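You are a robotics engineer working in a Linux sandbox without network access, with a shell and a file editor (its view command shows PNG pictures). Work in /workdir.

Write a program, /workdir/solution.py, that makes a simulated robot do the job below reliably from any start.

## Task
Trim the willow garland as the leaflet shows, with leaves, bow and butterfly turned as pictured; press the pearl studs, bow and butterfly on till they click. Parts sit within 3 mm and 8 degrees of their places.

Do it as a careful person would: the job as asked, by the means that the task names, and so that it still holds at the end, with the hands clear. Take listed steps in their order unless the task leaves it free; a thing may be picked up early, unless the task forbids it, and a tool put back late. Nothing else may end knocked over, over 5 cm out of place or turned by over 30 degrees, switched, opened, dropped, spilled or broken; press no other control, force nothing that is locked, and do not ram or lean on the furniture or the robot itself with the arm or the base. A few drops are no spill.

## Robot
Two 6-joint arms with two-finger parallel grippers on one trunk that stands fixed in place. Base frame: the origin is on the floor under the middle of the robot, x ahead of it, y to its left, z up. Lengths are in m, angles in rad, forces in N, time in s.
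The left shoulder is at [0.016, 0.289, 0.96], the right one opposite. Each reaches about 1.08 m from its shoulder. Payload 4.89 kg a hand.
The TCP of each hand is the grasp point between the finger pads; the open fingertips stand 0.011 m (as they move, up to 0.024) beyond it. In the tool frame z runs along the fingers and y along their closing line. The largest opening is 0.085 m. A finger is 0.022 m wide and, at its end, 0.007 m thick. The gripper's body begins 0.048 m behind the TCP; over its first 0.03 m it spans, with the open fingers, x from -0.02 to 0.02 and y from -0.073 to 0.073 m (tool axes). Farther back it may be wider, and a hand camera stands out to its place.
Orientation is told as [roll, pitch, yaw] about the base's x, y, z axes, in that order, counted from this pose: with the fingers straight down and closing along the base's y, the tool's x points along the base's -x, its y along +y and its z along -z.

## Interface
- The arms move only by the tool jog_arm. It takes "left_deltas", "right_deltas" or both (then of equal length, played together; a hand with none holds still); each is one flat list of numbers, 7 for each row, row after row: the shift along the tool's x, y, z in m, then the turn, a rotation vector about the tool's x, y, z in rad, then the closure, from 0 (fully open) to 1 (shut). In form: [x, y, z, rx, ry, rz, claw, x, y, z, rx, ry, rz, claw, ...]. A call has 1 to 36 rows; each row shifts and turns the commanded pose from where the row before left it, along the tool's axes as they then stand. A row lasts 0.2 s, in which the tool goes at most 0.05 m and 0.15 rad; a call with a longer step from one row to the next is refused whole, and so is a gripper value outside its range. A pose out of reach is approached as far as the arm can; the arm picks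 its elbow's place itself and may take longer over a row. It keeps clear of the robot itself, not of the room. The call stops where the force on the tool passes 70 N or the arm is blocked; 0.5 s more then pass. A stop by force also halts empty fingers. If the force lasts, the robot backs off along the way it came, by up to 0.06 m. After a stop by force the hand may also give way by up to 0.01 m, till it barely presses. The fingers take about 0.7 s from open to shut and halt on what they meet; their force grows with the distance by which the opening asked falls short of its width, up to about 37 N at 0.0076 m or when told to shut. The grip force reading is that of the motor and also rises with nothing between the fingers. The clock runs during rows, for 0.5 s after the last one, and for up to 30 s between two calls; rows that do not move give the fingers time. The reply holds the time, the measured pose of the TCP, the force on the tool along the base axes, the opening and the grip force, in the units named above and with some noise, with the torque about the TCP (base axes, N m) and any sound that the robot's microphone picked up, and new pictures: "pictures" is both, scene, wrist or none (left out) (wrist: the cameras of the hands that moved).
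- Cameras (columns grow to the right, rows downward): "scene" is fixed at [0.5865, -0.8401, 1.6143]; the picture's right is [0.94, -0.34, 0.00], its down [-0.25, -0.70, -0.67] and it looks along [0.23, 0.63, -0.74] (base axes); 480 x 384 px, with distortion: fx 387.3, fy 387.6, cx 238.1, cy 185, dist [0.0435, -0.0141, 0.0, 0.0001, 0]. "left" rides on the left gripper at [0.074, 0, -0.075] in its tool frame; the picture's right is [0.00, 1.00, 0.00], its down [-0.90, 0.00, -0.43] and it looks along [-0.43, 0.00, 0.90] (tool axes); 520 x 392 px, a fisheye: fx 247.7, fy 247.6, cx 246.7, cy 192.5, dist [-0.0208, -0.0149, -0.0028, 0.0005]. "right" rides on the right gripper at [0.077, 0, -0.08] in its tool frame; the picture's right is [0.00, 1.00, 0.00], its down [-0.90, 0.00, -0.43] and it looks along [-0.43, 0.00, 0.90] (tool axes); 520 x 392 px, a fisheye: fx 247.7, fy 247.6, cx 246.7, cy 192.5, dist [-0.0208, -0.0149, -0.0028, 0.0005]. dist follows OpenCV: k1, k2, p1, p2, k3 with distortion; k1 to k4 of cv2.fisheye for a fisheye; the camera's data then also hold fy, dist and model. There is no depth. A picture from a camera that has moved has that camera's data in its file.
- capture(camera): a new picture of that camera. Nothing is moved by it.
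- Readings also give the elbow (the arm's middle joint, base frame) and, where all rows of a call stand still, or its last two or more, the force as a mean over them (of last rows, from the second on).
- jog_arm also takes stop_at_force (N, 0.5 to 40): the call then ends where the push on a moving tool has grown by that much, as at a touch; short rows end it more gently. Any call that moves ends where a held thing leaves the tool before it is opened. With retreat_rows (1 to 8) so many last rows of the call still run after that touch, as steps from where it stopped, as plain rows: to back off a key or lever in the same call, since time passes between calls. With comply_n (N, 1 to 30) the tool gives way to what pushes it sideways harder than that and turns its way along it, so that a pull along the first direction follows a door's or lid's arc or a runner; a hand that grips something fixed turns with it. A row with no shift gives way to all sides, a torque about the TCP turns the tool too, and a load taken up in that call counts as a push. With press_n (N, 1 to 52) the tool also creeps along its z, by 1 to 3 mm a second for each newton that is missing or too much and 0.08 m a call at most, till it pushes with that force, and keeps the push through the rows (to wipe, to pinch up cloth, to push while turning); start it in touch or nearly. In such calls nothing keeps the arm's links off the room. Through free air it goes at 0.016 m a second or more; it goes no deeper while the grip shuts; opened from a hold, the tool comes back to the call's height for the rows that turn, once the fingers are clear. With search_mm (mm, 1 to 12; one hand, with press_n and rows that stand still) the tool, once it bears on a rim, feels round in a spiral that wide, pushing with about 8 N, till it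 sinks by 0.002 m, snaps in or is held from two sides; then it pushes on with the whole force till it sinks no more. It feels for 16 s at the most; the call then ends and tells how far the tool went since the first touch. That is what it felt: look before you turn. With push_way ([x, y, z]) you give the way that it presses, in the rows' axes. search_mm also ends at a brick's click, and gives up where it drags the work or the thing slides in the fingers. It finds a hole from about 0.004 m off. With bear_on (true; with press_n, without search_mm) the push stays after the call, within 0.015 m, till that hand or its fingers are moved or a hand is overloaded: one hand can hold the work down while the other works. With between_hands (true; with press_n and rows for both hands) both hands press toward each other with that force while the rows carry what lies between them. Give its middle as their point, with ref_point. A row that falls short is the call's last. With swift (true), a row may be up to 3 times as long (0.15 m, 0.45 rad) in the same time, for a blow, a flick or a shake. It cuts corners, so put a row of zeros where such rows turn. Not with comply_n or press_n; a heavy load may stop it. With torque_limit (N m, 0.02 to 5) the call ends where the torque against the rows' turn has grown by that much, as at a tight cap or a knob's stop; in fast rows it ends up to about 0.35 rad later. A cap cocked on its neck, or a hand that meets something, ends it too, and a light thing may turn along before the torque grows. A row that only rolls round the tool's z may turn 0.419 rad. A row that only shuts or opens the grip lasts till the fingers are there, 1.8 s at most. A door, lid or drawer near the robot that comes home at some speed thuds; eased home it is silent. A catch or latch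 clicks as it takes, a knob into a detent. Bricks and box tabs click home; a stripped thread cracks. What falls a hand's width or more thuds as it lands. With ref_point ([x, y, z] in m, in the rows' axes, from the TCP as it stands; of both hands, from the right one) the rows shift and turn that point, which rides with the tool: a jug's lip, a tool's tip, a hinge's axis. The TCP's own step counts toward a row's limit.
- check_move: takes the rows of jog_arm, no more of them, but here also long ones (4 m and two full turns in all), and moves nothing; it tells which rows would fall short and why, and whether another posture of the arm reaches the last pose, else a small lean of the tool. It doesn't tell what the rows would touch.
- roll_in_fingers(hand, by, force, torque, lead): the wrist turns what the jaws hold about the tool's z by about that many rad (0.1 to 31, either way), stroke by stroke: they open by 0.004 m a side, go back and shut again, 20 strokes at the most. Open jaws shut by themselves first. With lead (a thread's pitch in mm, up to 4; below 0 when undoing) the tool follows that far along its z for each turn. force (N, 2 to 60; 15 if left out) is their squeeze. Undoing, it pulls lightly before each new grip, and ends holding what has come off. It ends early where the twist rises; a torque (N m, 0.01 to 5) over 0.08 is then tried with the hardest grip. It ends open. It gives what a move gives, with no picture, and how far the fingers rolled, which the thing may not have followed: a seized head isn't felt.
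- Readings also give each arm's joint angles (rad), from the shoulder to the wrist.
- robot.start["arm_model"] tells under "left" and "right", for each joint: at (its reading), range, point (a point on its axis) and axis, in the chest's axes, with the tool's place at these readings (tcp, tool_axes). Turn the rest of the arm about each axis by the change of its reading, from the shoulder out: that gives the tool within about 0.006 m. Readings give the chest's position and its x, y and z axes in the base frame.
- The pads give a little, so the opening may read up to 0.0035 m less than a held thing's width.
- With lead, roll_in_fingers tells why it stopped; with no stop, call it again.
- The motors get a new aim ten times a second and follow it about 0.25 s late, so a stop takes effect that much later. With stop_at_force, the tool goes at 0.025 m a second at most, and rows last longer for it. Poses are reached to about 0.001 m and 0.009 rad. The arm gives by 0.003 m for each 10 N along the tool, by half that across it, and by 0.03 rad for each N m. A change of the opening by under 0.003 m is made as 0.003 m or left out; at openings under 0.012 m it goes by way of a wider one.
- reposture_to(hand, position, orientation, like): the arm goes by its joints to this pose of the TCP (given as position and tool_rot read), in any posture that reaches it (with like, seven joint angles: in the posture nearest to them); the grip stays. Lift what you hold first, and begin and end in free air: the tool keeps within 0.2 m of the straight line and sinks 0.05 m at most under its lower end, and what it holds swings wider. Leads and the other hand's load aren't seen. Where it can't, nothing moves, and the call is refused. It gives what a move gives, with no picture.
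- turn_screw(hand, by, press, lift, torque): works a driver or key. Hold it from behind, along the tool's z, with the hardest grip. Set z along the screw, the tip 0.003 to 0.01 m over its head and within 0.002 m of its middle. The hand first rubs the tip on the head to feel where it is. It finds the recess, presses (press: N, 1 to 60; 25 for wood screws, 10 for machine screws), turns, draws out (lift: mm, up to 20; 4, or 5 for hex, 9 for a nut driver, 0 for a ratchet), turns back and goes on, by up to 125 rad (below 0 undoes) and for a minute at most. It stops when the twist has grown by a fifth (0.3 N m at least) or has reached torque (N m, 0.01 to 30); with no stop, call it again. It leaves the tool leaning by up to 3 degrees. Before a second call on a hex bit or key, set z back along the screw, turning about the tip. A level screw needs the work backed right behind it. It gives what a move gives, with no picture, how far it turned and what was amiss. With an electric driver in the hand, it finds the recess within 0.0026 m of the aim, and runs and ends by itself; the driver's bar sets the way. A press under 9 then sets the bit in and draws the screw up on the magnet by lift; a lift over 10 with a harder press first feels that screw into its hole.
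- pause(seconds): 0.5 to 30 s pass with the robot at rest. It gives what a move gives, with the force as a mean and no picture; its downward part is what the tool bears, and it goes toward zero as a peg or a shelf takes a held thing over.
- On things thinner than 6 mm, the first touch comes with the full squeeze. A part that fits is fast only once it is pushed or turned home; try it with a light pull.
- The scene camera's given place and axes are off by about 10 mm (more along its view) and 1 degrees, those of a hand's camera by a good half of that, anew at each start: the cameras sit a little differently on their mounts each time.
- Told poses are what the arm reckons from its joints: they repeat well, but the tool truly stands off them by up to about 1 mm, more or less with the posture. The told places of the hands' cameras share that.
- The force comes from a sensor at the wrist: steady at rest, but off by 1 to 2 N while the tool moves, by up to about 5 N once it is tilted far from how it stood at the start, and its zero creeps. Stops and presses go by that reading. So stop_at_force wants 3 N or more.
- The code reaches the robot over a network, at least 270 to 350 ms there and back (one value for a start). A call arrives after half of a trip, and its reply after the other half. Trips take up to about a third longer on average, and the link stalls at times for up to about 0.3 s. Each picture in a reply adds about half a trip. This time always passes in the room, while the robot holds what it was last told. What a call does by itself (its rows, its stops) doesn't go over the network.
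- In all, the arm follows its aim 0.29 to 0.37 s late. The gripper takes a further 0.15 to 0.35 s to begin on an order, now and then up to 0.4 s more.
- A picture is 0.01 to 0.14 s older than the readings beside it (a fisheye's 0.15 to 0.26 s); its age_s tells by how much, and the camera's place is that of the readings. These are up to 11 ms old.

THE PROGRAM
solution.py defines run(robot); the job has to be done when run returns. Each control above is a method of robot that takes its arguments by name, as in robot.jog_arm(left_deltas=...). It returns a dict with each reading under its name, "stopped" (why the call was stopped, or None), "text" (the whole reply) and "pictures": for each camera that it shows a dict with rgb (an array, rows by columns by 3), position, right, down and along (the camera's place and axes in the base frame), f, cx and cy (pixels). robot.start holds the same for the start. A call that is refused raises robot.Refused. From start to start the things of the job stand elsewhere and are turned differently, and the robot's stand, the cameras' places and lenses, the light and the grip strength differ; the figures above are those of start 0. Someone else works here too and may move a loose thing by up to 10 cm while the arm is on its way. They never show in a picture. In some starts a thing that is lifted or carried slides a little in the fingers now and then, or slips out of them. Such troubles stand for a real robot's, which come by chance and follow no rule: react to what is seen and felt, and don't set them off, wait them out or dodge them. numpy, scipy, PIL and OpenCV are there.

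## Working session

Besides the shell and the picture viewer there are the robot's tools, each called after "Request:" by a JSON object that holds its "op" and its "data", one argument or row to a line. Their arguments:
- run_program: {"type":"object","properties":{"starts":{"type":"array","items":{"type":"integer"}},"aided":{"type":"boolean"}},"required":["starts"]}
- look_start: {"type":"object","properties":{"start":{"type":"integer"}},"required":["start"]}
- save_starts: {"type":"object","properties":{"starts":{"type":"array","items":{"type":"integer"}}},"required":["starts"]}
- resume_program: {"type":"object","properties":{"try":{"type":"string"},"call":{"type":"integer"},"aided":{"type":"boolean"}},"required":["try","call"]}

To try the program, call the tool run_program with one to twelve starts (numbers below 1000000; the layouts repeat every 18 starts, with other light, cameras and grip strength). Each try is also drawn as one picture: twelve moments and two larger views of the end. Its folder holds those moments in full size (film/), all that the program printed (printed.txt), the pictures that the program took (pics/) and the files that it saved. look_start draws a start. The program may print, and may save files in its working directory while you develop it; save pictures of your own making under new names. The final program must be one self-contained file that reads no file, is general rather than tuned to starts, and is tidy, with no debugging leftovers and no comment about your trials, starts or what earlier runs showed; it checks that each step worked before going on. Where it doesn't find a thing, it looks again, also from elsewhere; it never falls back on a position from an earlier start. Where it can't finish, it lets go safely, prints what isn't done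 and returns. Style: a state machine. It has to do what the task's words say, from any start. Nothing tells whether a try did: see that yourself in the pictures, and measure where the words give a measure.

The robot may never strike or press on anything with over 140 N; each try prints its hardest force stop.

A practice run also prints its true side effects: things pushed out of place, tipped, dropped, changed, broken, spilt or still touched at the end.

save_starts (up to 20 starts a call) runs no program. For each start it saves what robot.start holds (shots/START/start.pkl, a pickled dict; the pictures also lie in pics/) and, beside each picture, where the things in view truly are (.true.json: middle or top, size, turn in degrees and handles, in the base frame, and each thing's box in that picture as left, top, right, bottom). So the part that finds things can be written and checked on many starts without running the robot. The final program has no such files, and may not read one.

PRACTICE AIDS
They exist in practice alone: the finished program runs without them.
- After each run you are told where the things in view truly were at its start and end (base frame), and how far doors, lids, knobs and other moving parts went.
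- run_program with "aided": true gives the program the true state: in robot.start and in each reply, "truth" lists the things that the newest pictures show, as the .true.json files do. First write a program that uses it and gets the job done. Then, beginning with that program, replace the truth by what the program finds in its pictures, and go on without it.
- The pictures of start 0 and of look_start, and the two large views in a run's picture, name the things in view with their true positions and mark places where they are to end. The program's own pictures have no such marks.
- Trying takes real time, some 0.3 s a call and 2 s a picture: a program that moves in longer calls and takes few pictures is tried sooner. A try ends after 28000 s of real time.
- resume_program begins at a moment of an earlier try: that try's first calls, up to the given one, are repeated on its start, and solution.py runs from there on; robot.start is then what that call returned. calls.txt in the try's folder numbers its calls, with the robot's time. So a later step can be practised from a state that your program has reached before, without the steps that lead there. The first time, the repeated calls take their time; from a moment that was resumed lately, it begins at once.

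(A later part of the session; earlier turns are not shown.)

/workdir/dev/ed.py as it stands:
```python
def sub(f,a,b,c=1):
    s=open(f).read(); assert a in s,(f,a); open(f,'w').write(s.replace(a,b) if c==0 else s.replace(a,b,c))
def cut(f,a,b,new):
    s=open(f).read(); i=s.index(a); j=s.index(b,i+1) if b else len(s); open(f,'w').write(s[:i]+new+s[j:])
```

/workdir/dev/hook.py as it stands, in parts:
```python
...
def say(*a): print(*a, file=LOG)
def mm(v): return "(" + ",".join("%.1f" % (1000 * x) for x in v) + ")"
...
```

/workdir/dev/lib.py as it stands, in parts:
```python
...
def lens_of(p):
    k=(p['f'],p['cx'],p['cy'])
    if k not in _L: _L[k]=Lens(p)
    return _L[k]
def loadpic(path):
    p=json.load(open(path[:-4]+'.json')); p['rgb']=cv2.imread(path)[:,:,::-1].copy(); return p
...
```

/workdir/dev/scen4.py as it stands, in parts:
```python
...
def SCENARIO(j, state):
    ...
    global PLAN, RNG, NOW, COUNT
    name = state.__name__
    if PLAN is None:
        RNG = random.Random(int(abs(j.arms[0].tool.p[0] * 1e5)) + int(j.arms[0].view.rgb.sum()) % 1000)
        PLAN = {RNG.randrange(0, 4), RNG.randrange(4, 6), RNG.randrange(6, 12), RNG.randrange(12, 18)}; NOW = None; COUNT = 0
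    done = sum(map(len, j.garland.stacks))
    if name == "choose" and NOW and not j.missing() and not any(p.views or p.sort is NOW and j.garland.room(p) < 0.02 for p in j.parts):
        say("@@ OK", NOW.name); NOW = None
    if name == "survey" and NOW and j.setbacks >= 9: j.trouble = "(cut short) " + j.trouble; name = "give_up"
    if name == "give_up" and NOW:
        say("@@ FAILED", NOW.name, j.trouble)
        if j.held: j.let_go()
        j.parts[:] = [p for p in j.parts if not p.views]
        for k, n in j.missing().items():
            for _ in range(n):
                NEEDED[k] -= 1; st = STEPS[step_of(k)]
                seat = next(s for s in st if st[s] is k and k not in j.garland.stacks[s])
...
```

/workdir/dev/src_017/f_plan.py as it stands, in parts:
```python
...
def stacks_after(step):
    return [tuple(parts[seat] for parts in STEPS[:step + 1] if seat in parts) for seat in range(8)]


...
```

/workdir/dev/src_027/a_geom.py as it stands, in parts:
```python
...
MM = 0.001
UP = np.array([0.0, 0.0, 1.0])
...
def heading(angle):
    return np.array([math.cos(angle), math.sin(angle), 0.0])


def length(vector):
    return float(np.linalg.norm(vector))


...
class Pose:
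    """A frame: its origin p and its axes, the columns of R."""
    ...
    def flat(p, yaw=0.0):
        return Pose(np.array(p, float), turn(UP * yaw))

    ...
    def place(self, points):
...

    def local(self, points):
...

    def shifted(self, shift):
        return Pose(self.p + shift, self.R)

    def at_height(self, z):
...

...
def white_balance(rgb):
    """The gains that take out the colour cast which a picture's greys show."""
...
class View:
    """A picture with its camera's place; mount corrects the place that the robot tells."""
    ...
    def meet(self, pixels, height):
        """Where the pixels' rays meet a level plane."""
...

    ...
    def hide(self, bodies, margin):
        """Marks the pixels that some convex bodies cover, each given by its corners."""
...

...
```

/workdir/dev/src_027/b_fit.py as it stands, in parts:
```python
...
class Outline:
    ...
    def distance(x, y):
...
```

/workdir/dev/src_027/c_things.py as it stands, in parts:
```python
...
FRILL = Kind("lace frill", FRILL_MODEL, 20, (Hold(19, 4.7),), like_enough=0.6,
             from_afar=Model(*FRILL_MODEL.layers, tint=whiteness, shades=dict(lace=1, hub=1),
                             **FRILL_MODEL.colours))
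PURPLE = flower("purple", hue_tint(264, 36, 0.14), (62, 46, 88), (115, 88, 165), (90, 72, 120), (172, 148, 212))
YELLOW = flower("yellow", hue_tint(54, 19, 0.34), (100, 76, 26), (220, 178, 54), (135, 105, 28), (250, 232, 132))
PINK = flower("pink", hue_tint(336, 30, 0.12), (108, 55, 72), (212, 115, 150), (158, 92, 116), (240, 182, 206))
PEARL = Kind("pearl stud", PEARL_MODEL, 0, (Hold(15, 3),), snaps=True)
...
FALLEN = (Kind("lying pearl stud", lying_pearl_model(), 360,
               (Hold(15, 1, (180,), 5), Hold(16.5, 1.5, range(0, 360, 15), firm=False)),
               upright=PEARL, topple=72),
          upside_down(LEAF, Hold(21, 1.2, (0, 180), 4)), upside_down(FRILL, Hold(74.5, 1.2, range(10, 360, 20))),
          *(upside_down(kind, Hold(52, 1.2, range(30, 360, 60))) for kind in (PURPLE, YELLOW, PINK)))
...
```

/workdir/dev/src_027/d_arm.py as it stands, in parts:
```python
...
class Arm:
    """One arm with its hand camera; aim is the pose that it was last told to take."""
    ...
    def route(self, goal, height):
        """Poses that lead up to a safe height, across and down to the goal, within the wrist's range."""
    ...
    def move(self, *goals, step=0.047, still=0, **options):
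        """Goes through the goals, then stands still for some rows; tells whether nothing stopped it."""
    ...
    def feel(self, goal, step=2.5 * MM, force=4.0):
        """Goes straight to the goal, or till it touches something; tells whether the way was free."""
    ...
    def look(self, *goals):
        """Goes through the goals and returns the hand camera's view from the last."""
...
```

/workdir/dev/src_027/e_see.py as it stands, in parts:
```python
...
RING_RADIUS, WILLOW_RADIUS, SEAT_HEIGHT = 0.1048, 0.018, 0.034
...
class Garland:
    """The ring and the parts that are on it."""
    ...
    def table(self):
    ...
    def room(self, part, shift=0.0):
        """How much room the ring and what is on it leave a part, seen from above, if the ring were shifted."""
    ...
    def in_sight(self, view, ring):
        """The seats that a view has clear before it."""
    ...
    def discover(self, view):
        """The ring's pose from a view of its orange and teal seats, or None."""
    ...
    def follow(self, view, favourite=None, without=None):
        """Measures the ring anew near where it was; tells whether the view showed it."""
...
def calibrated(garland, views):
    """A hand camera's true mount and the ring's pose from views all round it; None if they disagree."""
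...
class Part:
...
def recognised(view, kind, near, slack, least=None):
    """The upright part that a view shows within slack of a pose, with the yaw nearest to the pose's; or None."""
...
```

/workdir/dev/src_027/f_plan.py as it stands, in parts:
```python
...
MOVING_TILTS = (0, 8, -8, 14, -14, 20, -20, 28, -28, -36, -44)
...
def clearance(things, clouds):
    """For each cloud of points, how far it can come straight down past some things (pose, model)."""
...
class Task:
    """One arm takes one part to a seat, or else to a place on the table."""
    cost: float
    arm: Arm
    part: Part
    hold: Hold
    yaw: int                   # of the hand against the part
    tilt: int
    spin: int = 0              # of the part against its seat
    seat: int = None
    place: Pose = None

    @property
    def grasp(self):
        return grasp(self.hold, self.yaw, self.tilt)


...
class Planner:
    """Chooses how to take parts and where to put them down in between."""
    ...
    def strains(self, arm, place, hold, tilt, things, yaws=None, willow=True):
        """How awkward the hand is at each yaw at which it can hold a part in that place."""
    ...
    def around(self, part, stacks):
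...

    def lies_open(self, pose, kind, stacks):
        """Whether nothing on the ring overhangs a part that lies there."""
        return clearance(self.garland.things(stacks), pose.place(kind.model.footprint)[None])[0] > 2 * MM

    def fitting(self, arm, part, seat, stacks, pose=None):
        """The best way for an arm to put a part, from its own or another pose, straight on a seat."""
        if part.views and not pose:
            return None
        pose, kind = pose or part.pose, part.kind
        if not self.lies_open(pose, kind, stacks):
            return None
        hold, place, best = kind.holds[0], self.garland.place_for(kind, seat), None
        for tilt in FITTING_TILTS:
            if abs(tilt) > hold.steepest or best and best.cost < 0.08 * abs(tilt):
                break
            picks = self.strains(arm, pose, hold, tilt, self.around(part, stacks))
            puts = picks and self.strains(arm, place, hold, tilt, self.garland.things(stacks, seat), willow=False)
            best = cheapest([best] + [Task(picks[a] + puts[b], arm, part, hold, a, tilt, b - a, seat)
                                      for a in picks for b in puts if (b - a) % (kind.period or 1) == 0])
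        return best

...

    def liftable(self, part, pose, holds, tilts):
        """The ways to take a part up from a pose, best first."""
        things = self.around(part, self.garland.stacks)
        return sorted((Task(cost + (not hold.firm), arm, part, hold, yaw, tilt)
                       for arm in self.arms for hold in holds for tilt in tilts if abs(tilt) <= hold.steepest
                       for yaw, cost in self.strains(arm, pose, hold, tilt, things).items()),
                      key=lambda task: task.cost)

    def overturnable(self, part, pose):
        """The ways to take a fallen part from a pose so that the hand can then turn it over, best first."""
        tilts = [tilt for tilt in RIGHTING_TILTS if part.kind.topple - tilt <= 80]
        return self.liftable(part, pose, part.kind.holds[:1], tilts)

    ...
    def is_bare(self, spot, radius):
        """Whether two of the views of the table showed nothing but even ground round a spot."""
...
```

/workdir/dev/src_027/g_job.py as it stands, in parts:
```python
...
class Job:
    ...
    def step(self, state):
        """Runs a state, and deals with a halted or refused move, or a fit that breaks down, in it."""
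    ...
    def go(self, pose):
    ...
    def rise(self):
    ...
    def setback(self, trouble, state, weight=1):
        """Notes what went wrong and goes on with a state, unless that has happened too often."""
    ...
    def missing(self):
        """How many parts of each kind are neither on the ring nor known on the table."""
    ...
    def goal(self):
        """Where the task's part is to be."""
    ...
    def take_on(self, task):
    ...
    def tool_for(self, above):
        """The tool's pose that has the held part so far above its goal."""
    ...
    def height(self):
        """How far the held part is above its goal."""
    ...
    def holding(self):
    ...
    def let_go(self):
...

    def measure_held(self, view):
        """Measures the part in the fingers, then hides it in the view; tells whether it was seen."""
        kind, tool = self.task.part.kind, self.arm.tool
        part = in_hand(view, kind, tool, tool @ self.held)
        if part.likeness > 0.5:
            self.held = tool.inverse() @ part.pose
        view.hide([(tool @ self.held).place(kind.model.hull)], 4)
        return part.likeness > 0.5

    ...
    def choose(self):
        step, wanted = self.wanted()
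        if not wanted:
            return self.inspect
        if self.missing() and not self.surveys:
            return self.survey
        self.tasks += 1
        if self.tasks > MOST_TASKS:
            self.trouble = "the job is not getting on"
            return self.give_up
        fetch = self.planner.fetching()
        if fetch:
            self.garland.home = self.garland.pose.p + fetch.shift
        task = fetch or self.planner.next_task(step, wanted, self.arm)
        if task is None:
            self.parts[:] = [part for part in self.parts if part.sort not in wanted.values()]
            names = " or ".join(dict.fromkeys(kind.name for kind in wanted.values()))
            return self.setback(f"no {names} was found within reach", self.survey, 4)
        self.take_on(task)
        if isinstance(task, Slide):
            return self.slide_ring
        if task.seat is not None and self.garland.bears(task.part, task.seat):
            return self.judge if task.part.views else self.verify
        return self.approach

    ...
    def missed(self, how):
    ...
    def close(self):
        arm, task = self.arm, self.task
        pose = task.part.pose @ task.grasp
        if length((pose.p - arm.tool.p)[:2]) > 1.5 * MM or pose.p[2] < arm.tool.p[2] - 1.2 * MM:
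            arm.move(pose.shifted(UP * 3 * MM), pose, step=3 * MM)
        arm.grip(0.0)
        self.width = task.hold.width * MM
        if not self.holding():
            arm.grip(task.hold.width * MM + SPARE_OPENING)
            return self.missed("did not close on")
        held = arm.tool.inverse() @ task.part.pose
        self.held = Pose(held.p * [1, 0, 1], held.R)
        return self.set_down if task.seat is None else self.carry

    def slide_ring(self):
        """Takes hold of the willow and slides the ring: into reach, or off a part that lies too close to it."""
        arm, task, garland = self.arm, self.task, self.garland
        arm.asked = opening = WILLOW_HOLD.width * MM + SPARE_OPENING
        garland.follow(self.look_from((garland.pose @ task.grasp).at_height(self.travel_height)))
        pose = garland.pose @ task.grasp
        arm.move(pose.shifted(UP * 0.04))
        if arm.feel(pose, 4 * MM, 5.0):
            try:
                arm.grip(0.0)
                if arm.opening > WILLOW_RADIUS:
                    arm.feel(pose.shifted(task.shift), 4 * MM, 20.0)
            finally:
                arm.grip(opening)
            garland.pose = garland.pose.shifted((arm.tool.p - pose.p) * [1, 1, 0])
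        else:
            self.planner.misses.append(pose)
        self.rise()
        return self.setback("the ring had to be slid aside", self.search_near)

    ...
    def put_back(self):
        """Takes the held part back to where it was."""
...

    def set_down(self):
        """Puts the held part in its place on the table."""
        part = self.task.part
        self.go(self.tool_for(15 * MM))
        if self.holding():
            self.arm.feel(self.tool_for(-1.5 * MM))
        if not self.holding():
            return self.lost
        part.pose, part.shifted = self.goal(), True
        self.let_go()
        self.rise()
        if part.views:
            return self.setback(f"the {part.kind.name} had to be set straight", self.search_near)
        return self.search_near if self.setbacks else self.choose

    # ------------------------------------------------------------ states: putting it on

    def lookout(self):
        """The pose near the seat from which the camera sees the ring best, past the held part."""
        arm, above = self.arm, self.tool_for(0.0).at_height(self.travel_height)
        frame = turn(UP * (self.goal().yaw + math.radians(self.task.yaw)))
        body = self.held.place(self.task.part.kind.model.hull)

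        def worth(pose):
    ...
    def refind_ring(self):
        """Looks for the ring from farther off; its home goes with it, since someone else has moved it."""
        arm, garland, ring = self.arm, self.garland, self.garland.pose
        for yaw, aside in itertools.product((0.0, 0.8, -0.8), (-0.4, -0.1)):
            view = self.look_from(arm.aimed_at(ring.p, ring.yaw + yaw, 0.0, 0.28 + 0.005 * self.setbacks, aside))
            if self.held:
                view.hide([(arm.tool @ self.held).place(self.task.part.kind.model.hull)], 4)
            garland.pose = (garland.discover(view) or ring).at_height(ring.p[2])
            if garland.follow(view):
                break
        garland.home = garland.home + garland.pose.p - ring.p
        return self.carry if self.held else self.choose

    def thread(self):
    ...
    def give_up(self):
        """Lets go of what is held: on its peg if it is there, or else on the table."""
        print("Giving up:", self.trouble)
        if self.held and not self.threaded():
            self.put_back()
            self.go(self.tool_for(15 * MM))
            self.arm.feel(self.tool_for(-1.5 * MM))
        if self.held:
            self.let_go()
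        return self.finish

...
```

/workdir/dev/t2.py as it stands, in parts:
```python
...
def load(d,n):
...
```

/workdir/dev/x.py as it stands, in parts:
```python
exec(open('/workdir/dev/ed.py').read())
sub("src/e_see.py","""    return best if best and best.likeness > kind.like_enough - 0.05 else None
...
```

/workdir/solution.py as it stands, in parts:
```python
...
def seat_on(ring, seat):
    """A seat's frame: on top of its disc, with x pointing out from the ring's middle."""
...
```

View /workdir/v/a.png

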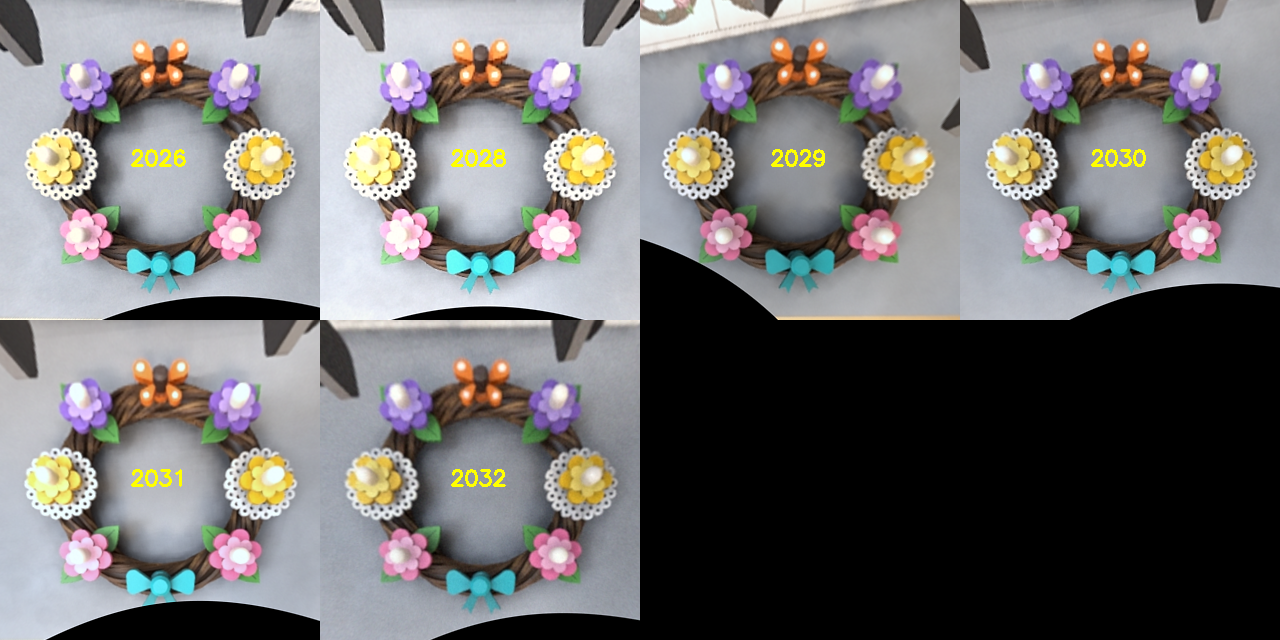

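View /workdir/v/b.png

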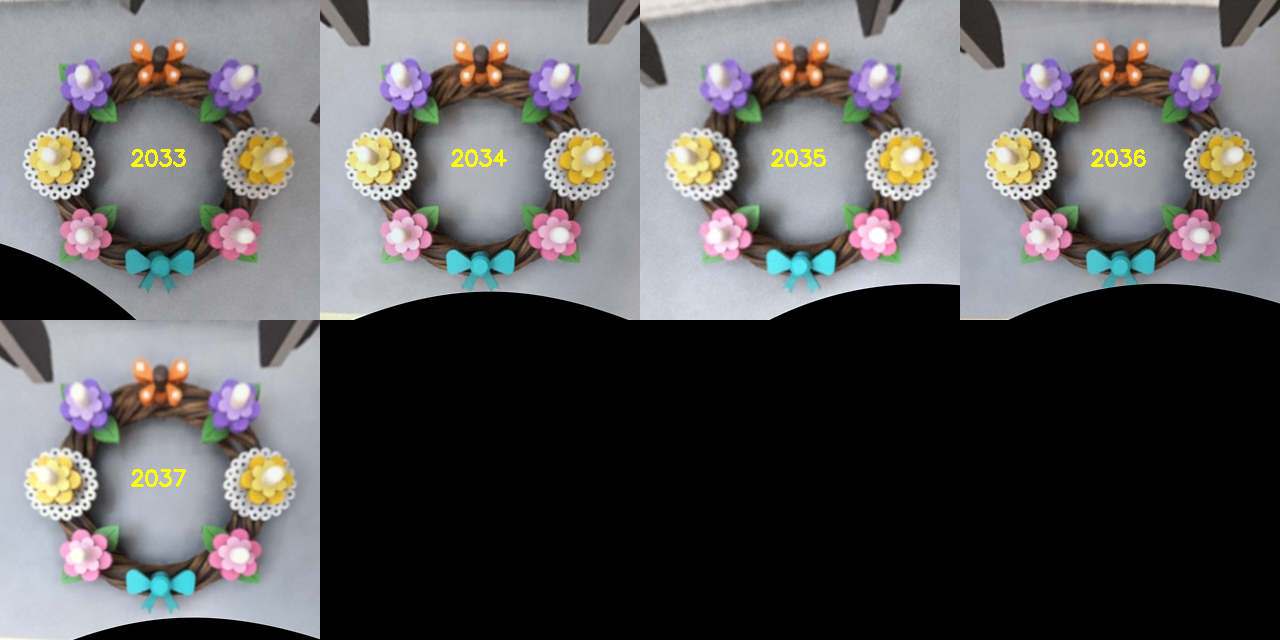

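```bash
cd /workdir; cat src/a_geom.py | sed -n 1,140p; grep -n "class Layer" -A75 src/b_fit.py; cat dev/ed.py dev/tr.py
```

```text
"""Trims a willow garland as its leaflet shows.

The hand cameras are first calibrated on the ring's pegs. Parts are found by fitting shape models to
the pictures. Each part is then taken, measured in the fingers, lowered over its peg by touch, pressed
till it clicks if it is a snap part, and checked from above. The class Job at the end is the state machine.
"""
import collections
import copy
import dataclasses
import functools
import itertools
import math
import re
from dataclasses import dataclass

import cv2
import numpy as np
from scipy.optimize import least_squares, linear_sum_assignment
from scipy.spatial.transform import Rotation

MM = 0.001
UP = np.array([0.0, 0.0, 1.0])
FINGERS_DOWN = np.diag([-1.0, 1.0, -1.0])


# ---------------------------------------------------------------- geometry

def turn(vector):
    """The rotation matrix of a rotation vector."""
    return cv2.Rodrigues(np.asarray(vector, float))[0]


def turn_vector(matrix):
    return Rotation.from_matrix(matrix).as_rotvec()


def wrap(angle, period=2 * math.pi):
    return (angle + period / 2) % period - period / 2


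def heading(angle):
    return np.array([math.cos(angle), math.sin(angle), 0.0])


def length(vector):
    return float(np.linalg.norm(vector))


def unit(vector):
    return vector / np.linalg.norm(vector, axis=-1, keepdims=True)


@dataclass
class Pose:
    """A frame: its origin p and its axes, the columns of R."""
    p: np.ndarray
    R: np.ndarray

    @staticmethod
    def flat(p, yaw=0.0):
        return Pose(np.array(p, float), turn(UP * yaw))

    def __matmul__(self, other):
        return Pose(self.p + self.R @ other.p, self.R @ other.R)

    def inverse(self):
        return Pose(-self.R.T @ self.p, self.R.T)

    def place(self, points):
        return np.asarray(points, float) @ self.R.T + self.p

    def local(self, points):
        return (np.asarray(points, float) - self.p) @ self.R

    def shifted(self, shift):
        return Pose(self.p + shift, self.R)

    def at_height(self, z):
        return Pose(np.r_[self.p[:2], z], self.R)

    def moved(self, twist):
        """Shifted by twist[:3] and turned about its own origin by twist[3:]."""
        return Pose(self.p + twist[:3], turn(twist[3:]) @ self.R)

    def twist_to(self, other):
        return np.r_[other.p - self.p, turn_vector(other.R @ self.R.T)]

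    @property
    def yaw(self):
        return math.atan2(self.R[1, 0] - self.R[0, 1], self.R[0, 0] + self.R[1, 1])

    @property
    def lean(self):
        return math.acos(min(1.0, max(-1.0, self.R[2, 2])))


# ---------------------------------------------------------------- cameras

class Lens:
    """Maps between pixels and rays in a camera's own axes."""

    def __init__(self, picture):
        self.focal = np.array([picture["f"], picture.get("fy", picture["f"])], float)
        self.middle = np.array([picture["cx"], picture["cy"]], float)
        self.fisheye = picture.get("model") == "fisheye"
        self.dist = np.r_[picture.get("dist", []), np.zeros(5)]
        self.height, self.width = picture["rgb"].shape[:2]
        self.widest = 1.08 if self.fisheye else 0.9
        grid = np.dstack(np.meshgrid(np.arange(self.width), np.arange(self.height)))
        self.rays = self.ray(grid).astype(np.float32)
        self.usable = self.rays[..., 2] > math.cos(self.widest)

    def radius(self, angle):
        k = self.dist
        if self.fisheye:
            s = angle * angle
            return angle * (1 + s * (k[0] + s * (k[1] + s * (k[2] + s * k[3]))))
        s = np.tan(angle) ** 2
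        return np.tan(angle) * (1 + s * (k[0] + s * (k[1] + s * k[4])))

    def ray(self, pixels):
        offset = (pixels - self.middle) / self.focal
        radius = np.maximum(np.linalg.norm(offset, axis=-1, keepdims=True), 1e-9)
        angles = np.linspace(0.0, 1.3, 1000)
        angle = np.interp(radius, self.radius(angles), angles)
        return np.concatenate([offset * np.sin(angle) / radius, np.cos(angle)], axis=-1)

    def project(self, points):
        across = np.maximum(np.hypot(points[..., 0], points[..., 1]), 1e-12)
        angle = np.minimum(np.arctan2(across, points[..., 2]), 1.3)
        return self.middle + self.focal * points[..., :2] * (self.radius(angle) / across)[..., None]

    def shows(self, points, border=0):
        u, v = np.moveaxis(self.project(points), -1, 0)
        return ((unit(points)[..., 2] > math.cos(self.widest - border / self.focal[0]))
                & (u > border) & (u < self.width - 1 - border)
                & (v > border) & (v < self.height - 1 - border))


def white_balance(rgb):
57:class Layer:
58-    """An upright prism from low to high (mm), with named faces; a number as outline is a circle's radius."""
59-    outline: object
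60-    low: float
61-    high: float
62-    top: str
63-    side: str = None
64-
65-    @property
66-    def radius(self):
67-        return self.outline.radius if isinstance(self.outline, Outline) else self.outline
68-
69-    @functools.cached_property
70-    def corners(self):
71-        """The corners (m) of a convex body that encloses it closely."""
72-        rim = self.radius * np.array([heading(k * math.pi / 8)[:2] for k in range(16)])
73-        if isinstance(self.outline, Outline):
74-            inside = np.argwhere(self.outline.table < Outline.STEP)[:, ::-1] * Outline.STEP - Outline.HALF
75-            rim = inside[np.argmax(inside @ rim.T, axis=0)]
76-        return MM * np.array([[x, y, z] for z in (self.low, self.high) for x, y in rim])
77-
78-    def gap(self, x, y):
79-        return self.outline(x, y) if isinstance(self.outline, Outline) else np.hypot(x, y) - self.outline
80-
81-    def distances(self, eye, run_x, run_y):
82-        """How far each ray passes outside the whole prism, and outside its top face."""
83-        def at(z):
84-            return eye[0] + run_x * (z - eye[2]), eye[1] + run_y * (z - eye[2])
85-
86-        if isinstance(self.outline, Outline):
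87-            count = 1 + math.ceil((self.high - self.low) / 1.3)
88-            cuts = [self.outline(*at(z)) for z in np.linspace(self.high, self.low, count).tolist()]
89-            return np.min(cuts, axis=0), cuts[0]
90-        closest = eye[2] - (eye[0] * run_x + eye[1] * run_y) / (run_x ** 2 + run_y ** 2 + 1e-9)
91-        return (np.hypot(*at(np.clip(closest, self.low, self.high))) - self.outline,
92-                np.hypot(*at(self.high)) - self.outline)
93-
94-
95-class Model:
96-    """A thing as a stack of layers, lowest first.
97-
98-    colours gives each face's colour, the ground's first. The thing is sought in pictures by a tint,
99-    in which its faces have the given shades; a face with no shade is left out of the comparison.
100-    """
101-
102-    def __init__(self, *layers, tint=true_colour, shades=None, **colours):
103-        self.layers, self.tint, self.colours, self.given_shades = layers, tint, colours, shades
104-        self.faces = list(colours)
105-        shades = colours if shades is None else {"ground": 0, **shades}
106-        self.shades = np.array([shades.get(face, 0) for face in self.faces], np.float32)
107-        self.telling = np.array([face in shades for face in self.faces], np.float32)
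108-        self.height = max(layer.high for layer in layers) * MM
109-        self.radius = max(layer.radius for layer in layers) * MM
110-        self.hull = MM * np.array([layer.radius * heading(k * math.pi / 8) + z * UP
111-                                   for layer in layers for z in (layer.low, layer.high) for k in range(16)])
112-
113-    def upside_down(self):
114-        """The thing turned on its face; layers with no thickness count as holes right through it."""
115-        top = self.height / MM
116-        solids = [dataclasses.replace(layer, low=top - layer.high, high=top - layer.low)
117-                  for layer in reversed(self.layers) if layer.high > layer.low]
118-        holes = [dataclasses.replace(layer, low=top, high=top) for layer in self.layers if layer.high == layer.low]
119-        return Model(*solids, *holes, tint=self.tint, shades=self.given_shades, **self.colours)
120-
121-    @functools.cached_property
122-    def footprint(self):
123-        """Points spread over its underside."""
124-        x, y = np.mgrid[-45:46:3, -45:46:3].astype(np.float32)
125-        inside = np.min([layer.gap(x, y) for layer in self.layers], axis=0) < 0
126-        return MM * np.dstack([x, y, 0 * x])[inside]
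127-
128-    def cover(self, camera, rays, focal):
129-        """For each face, the share of each pixel that it covers; camera is in the thing's frame."""
130-        rays = rays @ camera.R.T.astype(np.float32)
131-        steep = np.copysign(np.maximum(np.abs(rays[..., 2]), 0.02), rays[..., 2])
132-        run_x, run_y = rays[..., 0] / steep, rays[..., 1] / steep
def sub(f,a,b,c=1):
    s=open(f).read(); assert a in s,(f,a); open(f,'w').write(s.replace(a,b) if c==0 else s.replace(a,b,c))
def cut(f,a,b,new):
    s=open(f).read(); i=s.index(a); j=s.index(b,i+1) if b else len(s); open(f,'w').write(s[:i]+new+s[j:])
import sys,re
for d in sys.argv[1:]:
    s=open(d+'/trace.txt').read()
    s=re.sub(r"\{'stop_at_force': [\d.]+\}","feel",s); s=re.sub(r"\{'press_n': (\d+), 'search_mm': \d+\}",r"SEARCH\1",s); s=re.sub(r"\{'press_n': (\d+)\}",r"press\1",s)
    s=re.sub(r"\.0([,\]])",r"\1",s); s=re.sub(r", ",",",s); s=s.replace('deg','°')
    s=re.sub(r"#\d+ ","",s); s=re.sub(r"w[\d.]+ F (\[.*?\]) *\n",r"\n",s)
    s=re.sub(r"\n +"," ",s)
    for a,b in (('descend','D'),('close','C'),('carry','K'),('thread','T'),('seat verify','V'),('verify','V'),(' choose',''),('ring True','R'),(' fit ',' '),('heard: ','')): s=s.replace(a,b)
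    print(s)
```

```bash
cd /workdir; cat > /tmp/e.py <<'E'
exec(open('/workdir/dev/ed.py').read())
F='src/f_plan.py'; G='src/g_job.py'
sub(F,'''    place: Pose = None

''','''    place: Pose = None
    draw: np.ndarray = None    # the shift along the table that gets the part out from under what overhangs it

''')
cut(F,'    def lies_open(','    def fitting(','''    def lies_open(self, pose, kind, stacks, margin=2 * MM):
        """Whether neither the willow nor anything on it overhangs a part that lies there."""
        garland, points = self.garland, pose.place(kind.model.footprint)
        under_seats, under_willow = (points[points[:, 2] < garland.table + share * WILLOW_RADIUS]
                                     for share in (1.5, 0.7))
        if under_seats.size and clearance(garland.things(stacks), under_seats[None])[0] < margin:
            return False
        return bool(np.all(garland.distance(under_willow) > margin - 4 * MM))

    def way_out(self, part, pose):
        """The shortest free shift away from the willow after which a part lies well open; or None."""
        outward = (pose.p - self.garland.pose.p)[:2]
        away = math.atan2(*outward[::-1]) + math.pi * (length(outward) < RING_RADIUS)
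        for reach, aside in itertools.product(np.arange(8) * 8 * MM, (0.0, 0.5, -0.5, 1.0, -1.0)):
            there = pose.shifted(reach * heading(away + aside))
            gap = clearance(self.around(part, stacks=()), there.place(part.kind.model.footprint)[None])[0]
            if (gap > 0 or not reach) and self.lies_open(there, part.kind, self.garland.stacks, 6 * MM):
                return there.p - pose.p
        return None

''')
cut(F,'    def liftable(','    def overturnable(','''    def liftable(self, part, pose, holds, tilts):
        """The ways to take a part up from a pose, best first."""
        things, draw, tasks = self.around(part, self.garland.stacks), self.way_out(part, pose), []
        for arm, hold, tilt in itertools.product(self.arms, holds, tilts) if draw is not None else ():
            picks = abs(tilt) <= hold.steepest and self.strains(arm, pose, hold, tilt, things)
            clear = self.strains(arm, pose.shifted(draw), hold, tilt, things, picks) if picks and draw.any() else picks
            tasks += [Task(picks[yaw] + (not hold.firm), arm, part, hold, yaw, tilt, draw=draw) for yaw in clear or ()]
        return sorted(tasks, key=lambda task: task.cost)

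''')
sub(G,'''    def measure_held(self, view):''','''    def lower(self):
        """Brings the held part over its place on the table and lowers it till it touches."""
        near = self.tool_for(15 * MM)
        self.arm.move(*self.arm.route(near, self.travel_height)[:-1])
        if self.holding() and self.arm.feel(near, 5 * MM, 5.0):
            self.arm.feel(self.tool_for(-1.5 * MM))

    def hide_held(self, view):
        view.hide([(self.arm.tool @ self.held).place(self.task.part.kind.model.hull)], 4)

    def measure_held(self, view):''')
sub(G,'''        view.hide([(tool @ self.held).place(kind.model.hull)], 4)
''','''        self.hide_held(view)
''')
sub(G,'''                view.hide([(arm.tool @ self.held).place(self.task.part.kind.model.hull)], 4)
''','''                self.hide_held(view)
''')
sub(G,'''        self.held = Pose(held.p * [1, 0, 1], held.R)
        return self.set_down if task.seat is None else self.carry
''','''        self.held = Pose(held.p * [1, 0, 1], held.R)
        if self.garland.room(task.part) < 10 * MM:
            return self.lift_clear
        return self.set_down if task.seat is None else self.carry

    def lift_clear(self):
        """Draws the part out from under what overhangs it, raises it, and checks that the ring has stayed behind."""
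        arm, task, garland = self.arm, self.task, self.garland
        if np.any(task.draw):
            arm.feel(arm.aim.shifted(task.draw + UP * MM), 4 * MM, 6.0)
            task.part.pose = (arm.tool @ self.held).at_height(task.part.pose.p[2])
        low = arm.aim
        view = arm.look(low.at_height(self.travel_height))
        if not self.holding():
            return self.lost
        self.hide_held(view)
        if garland.follow(view) or len(garland.in_sight(view, garland.pose)) < 3:
            return self.set_down if task.seat is None else self.carry
        arm.feel(low, 4 * MM, 8.0)
        self.let_go()
        return self.missed("caught the ring with")
''')
cut(G,'    def set_down(self):','    # ------------------------------------------------------------ states: putting it on','''    def set_down(self):
        """Puts the held part in its place on the table."""
        part = self.task.part
        self.lower()
        if not self.holding():
            return self.lost
        early = self.height()
        if early > 25 * MM and self.task.place is not part.pose:
            self.rise()
            return self.setback(f"something is in the way of the {part.kind.name}", self.refind_ring)
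        part.pose, part.shifted = self.goal(), True
        self.let_go()
        self.rise()
        if part.views:
            return self.setback(f"the {part.kind.name} had to be set straight", self.search_near)
        return self.search_near if self.setbacks or early > 3 * MM else self.choose

''')
sub(G,'''        return self.carry if self.held else self.choose
''','''        if not self.held:
            return self.choose
        return self.put_back if self.task.seat is None else self.carry
''')
sub(G,'''            self.put_back()
            self.go(self.tool_for(15 * MM))
            self.arm.feel(self.tool_for(-1.5 * MM))
''','''            self.put_back()
            self.lower()
''')
E
python /tmp/e.py; awk 'length>118{print FILENAME": "FNR": "length}' src/*.py
cat > /tmp/t.py <<'E'
exec(open('/workdir/dev/lib.py').read())
n=2027%18
class R: start=pickle.load(open(f'/workdir/shots/{n}/start.pkl','rb'))
arms=[Arm(R,'right'),Arm(R,'left')]
g=Garland(); g.pose=Pose.flat([0.830,-0.059,0.774],math.radians(11)); g.home=g.pose.p
g.stacks=[tuple(x) for x in stacks_after(1)]
g.stacks[7]+=(PURPLE,); g.stacks[6]+=(YELLOW,); g.stacks[5]+=(PINK,)
K=[f for f in FALLEN if f.upright is PINK][0]
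for kind in (K,PINK,PEARL,FALLEN[0],FRILL):
  for r,a in ((0.045,45),(0.055,60),(0.02,45),(0.16,45),(0.155,90),(0.145,67),(0.2,45)):
    part=Part(kind,Pose.flat(g.pose.place(r*heading(math.radians(a))-UP*SEAT_HEIGHT),0.3))
    P=Planner(arms,g,[part]); t=time.time()
    w=P.way_out(part,part.pose); L=P.liftable(part,part.pose,kind.holds,MOVING_TILTS)
    print(kind.name,r,a,P.lies_open(part.pose,kind,g.stacks),None if w is None else w*1000,len(L),L and round(L[0].cost,1),'room %.0f'%(1000*g.room(part)),'%.1fs'%(time.time()-t))
E
python /tmp/t.py
```

```text
src/f_plan.py: 165: 119
src/f_plan.py: 166: 119
overturned pink flower 0.045 45 False [ -8.947 -13.265   0.   ] 0 [] room -9 0.1s
overturned pink flower 0.055 60 False [-11.824 -10.779   0.   ] 0 [] room -16 0.1s
overturned pink flower 0.02 45 True [0. 0. 0.] 43 0.5 room 16 0.1s
overturned pink flower 0.16 45 False [ 8.947 13.265  0.   ] 6 1.1 room -14 0.0s
overturned pink flower 0.155 90 False [-3.053 15.706  0.   ] 18 0.4 room -14 0.1s
overturned pink flower 0.145 67 True [1.663 7.825 0.   ] 0 [] room -7 0.0s
overturned pink flower 0.2 45 True [0. 0. 0.] 16 0.9 room 26 0.0s
pink flower 0.045 45 False [ -8.947 -13.265   0.   ] 6 0.9 room -9 0.1s
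pink flower 0.055 60 False [-11.824 -10.779   0.   ] 0 [] room -16 0.1s
pink flower 0.02 45 True [0. 0. 0.] 56 0.7 room 16 0.1s
pink flower 0.16 45 False [ 8.947 13.265  0.   ] 6 2.1 room -14 0.0s
pink flower 0.155 90 False [-3.053 15.706  0.   ] 18 1.4 room -14 0.1s
pink flower 0.145 67 True [1.663 7.825 0.   ] 4 1.1 room -7 0.0s
pink flower 0.2 45 True [0. 0. 0.] 20 0.7 room 26 0.0s
pearl stud 0.045 45 True [0. 0. 0.] 97 0.8 room 9 0.2s
pearl stud 0.055 60 True [0. 0. 0.] 4 0.9 room 3 0.2s
pearl stud 0.02 45 True [0. 0. 0.] 298 0.1 room 34 0.3s
pearl stud 0.16 45 True [4.474 6.632 0.   ] 0 [] room 5 0.1s
pearl stud 0.155 90 True [0. 0. 0.] 12 0.9 room 5 0.2s
pearl stud 0.145 67 True [0. 0. 0.] 54 1.0 room 11 0.1s
pearl stud 0.2 45 True [0. 0. 0.] 110 0.6 room 45 0.1s
lying pearl stud 0.045 45 True [0. 0. 0.] 46 1.9 room 4 0.1s
lying pearl stud 0.055 60 True [0. 0. 0.] 0 [] room -2 0.1s
lying pearl stud 0.02 45 True [0. 0. 0.] 167 1.1 room 29 0.2s
lying pearl stud 0.16 45 False [4.474 6.632 0.   ] 0 [] room -0 0.1s
lying pearl stud 0.155 90 True [0. 0. 0.] 12 2.0 room -1 0.1s
lying pearl stud 0.145 67 True [0. 0. 0.] 24 2.0 room 6 0.1s
lying pearl stud 0.2 45 True [0. 0. 0.] 76 1.2 room 40 0.0s
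lace frill 0.045 45 False [-17.894 -26.529   0.   ] 96 0.6 room -21 0.3s
lace frill 0.055 60 False [-13.023 -37.821   0.   ] 4 0.9 room -28 0.2s
lace frill 0.02 45 True [-4.474 -6.632  0.   ] 311 0.1 room 4 0.4s
lace frill 0.16 45 False [17.894 26.529  0.   ] 2 2.0 room -26 0.1s
lace frill 0.155 90 False [-6.106 31.412  0.   ] 8 0.9 room -26 0.2s
lace frill 0.145 67 False [ 4.99  23.476  0.   ] 46 0.8 room -19 0.2s
lace frill 0.2 45 True [0. 0. 0.] 111 0.6 room 14 0.1s
```

```bash
cd /workdir; cat > /tmp/t2.py <<'E'
exec(open('/workdir/dev/lib.py').read())
d='runs/028_start2027/pics/'
P0=[loadpic(d+f'{n}_right.png') for n in ('002','004','005','007','008','010','012')]
gains=white_balance(P0[0]['rgb'])
V=[View(p,lens_of(p),None,gains) for p in P0]
g=Garland(); g.pose=g.discover(V[0]); mount,g.pose=calibrated(g,V[1:]); print(g.pose.p,math.degrees(g.pose.yaw))
g.stacks=[tuple(x) for x in stacks_after(1)]
g.stacks[7]+=(PURPLE,); g.stacks[6]+=(YELLOW,); g.stacks[5]+=(PINK,)
p=loadpic(d+'197_right.png'); v=View(p,lens_of(p),mount,gains); print(g.follow(v),g.pose.p)
K=[f for f in FALLEN if f.upright is PINK][0]
pt=v.meet(np.array([251.,178.]),g.table+0.01); pt[2]=g.table
part=recognised(v,K,Pose.flat(pt),0.01,0.3); print(part.pose.p,part.likeness,g.pose.local(part.pose.p),np.hypot(*g.pose.local(part.pose.p)[:2]))
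print('gap',clearance(g.things(g.stacks),part.pose.place(K.model.footprint)[None])*1000,'willow',g.distance(part.pose.place(K.model.footprint)).min()*1000)
class R: start=pickle.load(open(f'/workdir/shots/{2027%18}/start.pkl','rb'))
P=Planner([Arm(R,'right'),Arm(R,'left')],g,[part]); print(P.way_out(part,part.pose)*1000,[(t.arm.name,t.yaw,t.tilt,round(t.cost,1)) for t in P.liftable(part,part.pose,K.holds,MOVING_TILTS)])
E
python /tmp/t2.py
```

```text
[ 0.83  -0.059  0.774] 11.217367509513437
True [ 0.829 -0.058  0.774]
[ 0.854 -0.019  0.74 ] 0.8984871506690979 [ 0.032  0.033 -0.034] 0.04632980325543888
gap [-4.141] willow 16.336674829936285
[ -8.699 -13.428   0.   ] [('right', 90, 0, np.float64(1.1)), ('right', 270, 0, np.float64(1.2)), ('right', 90, 8, np.float64(1.3)), ('left', 270, 0, np.float64(1.4)), ('right', 270, -8, np.float64(1.4)), ('right', 90, 14, np.float64(1.6)), ('left', 90, 0, np.float64(1.6)), ('right', 270, -14, np.float64(1.8))]
```

```bash
cd /workdir; cat > /tmp/e.py <<'E'
exec(open('/workdir/dev/ed.py').read())
F='src/f_plan.py'; G='src/g_job.py'
cut(F,'    def way_out(','    def fitting(','''    def way_out(self, part, pose):
        """The shortest free shift away from the willow after which a part lies open; or None."""
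        kind, stacks, outward = part.kind, self.garland.stacks, (pose.p - self.garland.pose.p)[:2]
        if self.lies_open(pose, kind, stacks):
            return np.zeros(3)
        away = math.atan2(*outward[::-1]) + math.pi * (length(outward) < RING_RADIUS)
        for reach, aside in itertools.product(np.arange(1, 8) * 8 * MM, (0.0, 0.5, -0.5, 1.0, -1.0)):
            there = pose.shifted(reach * heading(away + aside))
            gap = clearance(self.around(part, stacks=()), there.place(kind.model.footprint)[None])[0]
            if gap > 0 and self.lies_open(there, kind, stacks, 6 * MM):
                return there.p - pose.p
        return None

''')
cut(F,'    def liftable(','    def overturnable(','''    def liftable(self, part, pose, holds, tilts):
        """The ways to take a part up from a pose, best first."""
        things, draw, tasks = self.around(part, self.garland.stacks), self.way_out(part, pose), []
        if draw is None:
            return tasks
        for arm, hold, tilt in itertools.product(self.arms, holds, tilts):
            picks = yaws = self.strains(arm, pose, hold, tilt, things) if abs(tilt) <= hold.steepest else {}
            if picks and draw.any():
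                yaws = self.strains(arm, pose.shifted(draw), hold, tilt, things, picks)
            tasks += [Task(picks[yaw] + (not hold.firm), arm, part, hold, yaw, tilt, draw=draw) for yaw in yaws]
        return sorted(tasks, key=lambda task: task.cost)

''')
E
python /tmp/e.py; awk 'length>118{print FILENAME": "FNR": "length}' src/*.py; python /tmp/t2.py | tail -1; python /tmp/t.py | head -21
cat > dev/scen9.py <<'E'


import random
TESTS = None
def tuck(j, kind_ok, depth):
    """Takes a part of a later step and slides it under a leaf or frill."""
    g, P = j.garland, j.planner
    parts = [p for p in j.parts if kind_ok(p.kind) and not p.views]; RNG.shuffle(parts)
    for part in parts:
        things = P.around(part, g.stacks)
        for pick in P.liftable(part, part.pose, part.kind.holds[:1], (0,))[:4]:
            options = []
            for seat in (1, 2, 3, 5, 6, 7):
                if not g.stacks[seat]: continue
                for side in (-1, 1):
                    S = seat_on(g.pose, seat); edge = g.stacks[seat][0].model.radius + part.kind.model.radius * (0.9 if part.kind is not FRILL else 1)
                    inn = S.place([side * (edge - depth), RNG.uniform(-3, 3) * MM, -SEAT_HEIGHT]); out = inn + side * (depth + 10 * MM) * S.R[:, 0]
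                    if min([length(out - o.pose.p) - o.kind.model.radius for o in j.parts if o is not part]) < part.kind.model.radius + 0.012: continue
                    if out[0] < 0.66 or out[0] > 0.93 or (side > 0 and not P.is_bare(out, part.kind.model.radius * 0.5)): continue
                    a, b = (P.strains(pick.arm, Pose.flat(x), pick.hold, 0, things, range(0, 360, 15)) for x in (inn, out))
                    options += [(a[y] + b[y] + RNG.uniform(0, 1.0), seat, side, y, inn, out) for y in a if y in b]
            if options:
                _, seat, side, y, inn, out = min(options, key=lambda o: o[0])
                say("@@ TUCK", part.kind.name, seat, side, y)
                j.take_on(dataclasses.replace(pick, place=Pose.flat(out, math.radians(y - pick.yaw))))
                state = j.approach
                while state.__name__ in ("approach", "descend", "close", "lift_clear"): state = j.step(state)
                if state.__name__ != "set_down": return state
                j.lower(); j.task.place = Pose(inn, j.task.place.R)
                j.arm.move(j.tool_for(1.0 * MM), step=4 * MM); j.arm.feel(j.tool_for(-1 * MM))
                part.pose = j.goal(); j.let_go(); j.rise(); j.setbacks = 0
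                return j.search_near
    say("@@ NOTUCK"); return j.choose
def SCENARIO(j, state):
    global TESTS, RNG, WAY
    name = state.__name__
    if TESTS is None:
        RNG = random.Random(int(j.arms[0].view.rgb.sum()) % 1000); WAY = Planner.way_out
        F = (PURPLE, YELLOW, PINK)
        TESTS = [(4, lambda k: k is FRILL, 0.016, True), (6, lambda k: k in F, 0.012, True), (7, lambda k: k in F, 0.014, False)]
    done = sum(map(len, j.garland.stacks))
    if name == "choose" and TESTS and done >= TESTS[0][0] and not j.missing() and all(j.planner.lies_open(p.pose, p.kind, j.garland.stacks) for p in j.parts):
        _, ok, depth, draws = TESTS.pop(0)
        r = tuck(j, ok, depth)
        if not draws: Planner.way_out = lambda self, part, pose: np.zeros(3); say("@@ NODRAW")
        return r
    if name == "lift_clear":
        say("     draw", None if j.task.draw is None else mm(j.task.draw[:2])); Planner.way_out = WAY
    if name == "choose" and not TESTS and done >= 8 and all(j.planner.lies_open(p.pose, p.kind, j.garland.stacks) for p in j.parts):
        j.trouble = "(cut short)"; return j.give_up
    return j.step(state)
E
cat src/*.py dev/hook.py dev/scen9.py > solution.py; python -c "import solution"; rm -rf __pycache__
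```

```text
[ -8.699 -13.428   0.   ] [('right', 90, 0, np.float64(1.1)), ('right', 270, 0, np.float64(1.2)), ('right', 90, 8, np.float64(1.3)), ('left', 270, 0, np.float64(1.4)), ('right', 270, -8, np.float64(1.4)), ('right', 90, 14, np.float64(1.6)), ('left', 90, 0, np.float64(1.6)), ('right', 270, -14, np.float64(1.8))]
overturned pink flower 0.045 45 False [ -8.947 -13.265   0.   ] 0 [] room -9 0.1s
overturned pink flower 0.055 60 False [-11.824 -10.779   0.   ] 0 [] room -16 0.1s
overturned pink flower 0.02 45 True [0. 0. 0.] 43 0.5 room 16 0.1s
overturned pink flower 0.16 45 False [ 8.947 13.265  0.   ] 6 1.1 room -14 0.0s
overturned pink flower 0.155 90 False [-3.053 15.706  0.   ] 18 0.4 room -14 0.1s
overturned pink flower 0.145 67 True [0. 0. 0.] 0 [] room -7 0.0s
overturned pink flower 0.2 45 True [0. 0. 0.] 16 0.9 room 26 0.0s
pink flower 0.045 45 False [ -8.947 -13.265   0.   ] 6 0.9 room -9 0.1s
pink flower 0.055 60 False [-11.824 -10.779   0.   ] 0 [] room -16 0.1s
pink flower 0.02 45 True [0. 0. 0.] 56 0.7 room 16 0.1s
pink flower 0.16 45 False [ 8.947 13.265  0.   ] 6 2.1 room -14 0.0s
pink flower 0.155 90 False [-3.053 15.706  0.   ] 18 1.4 room -14 0.1s
pink flower 0.145 67 True [0. 0. 0.] 4 1.1 room -7 0.0s
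pink flower 0.2 45 True [0. 0. 0.] 20 0.7 room 26 0.0s
pearl stud 0.045 45 True [0. 0. 0.] 97 0.8 room 9 0.2s
pearl stud 0.055 60 True [0. 0. 0.] 4 0.9 room 3 0.2s
pearl stud 0.02 45 True [0. 0. 0.] 298 0.1 room 34 0.3s
pearl stud 0.16 45 True [0. 0. 0.] 0 [] room 5 0.1s
pearl stud 0.155 90 True [0. 0. 0.] 12 0.9 room 5 0.2s
pearl stud 0.145 67 True [0. 0. 0.] 54 1.0 room 11 0.1s
pearl stud 0.2 45 True [0. 0. 0.] 110 0.6 room 45 0.1s
```

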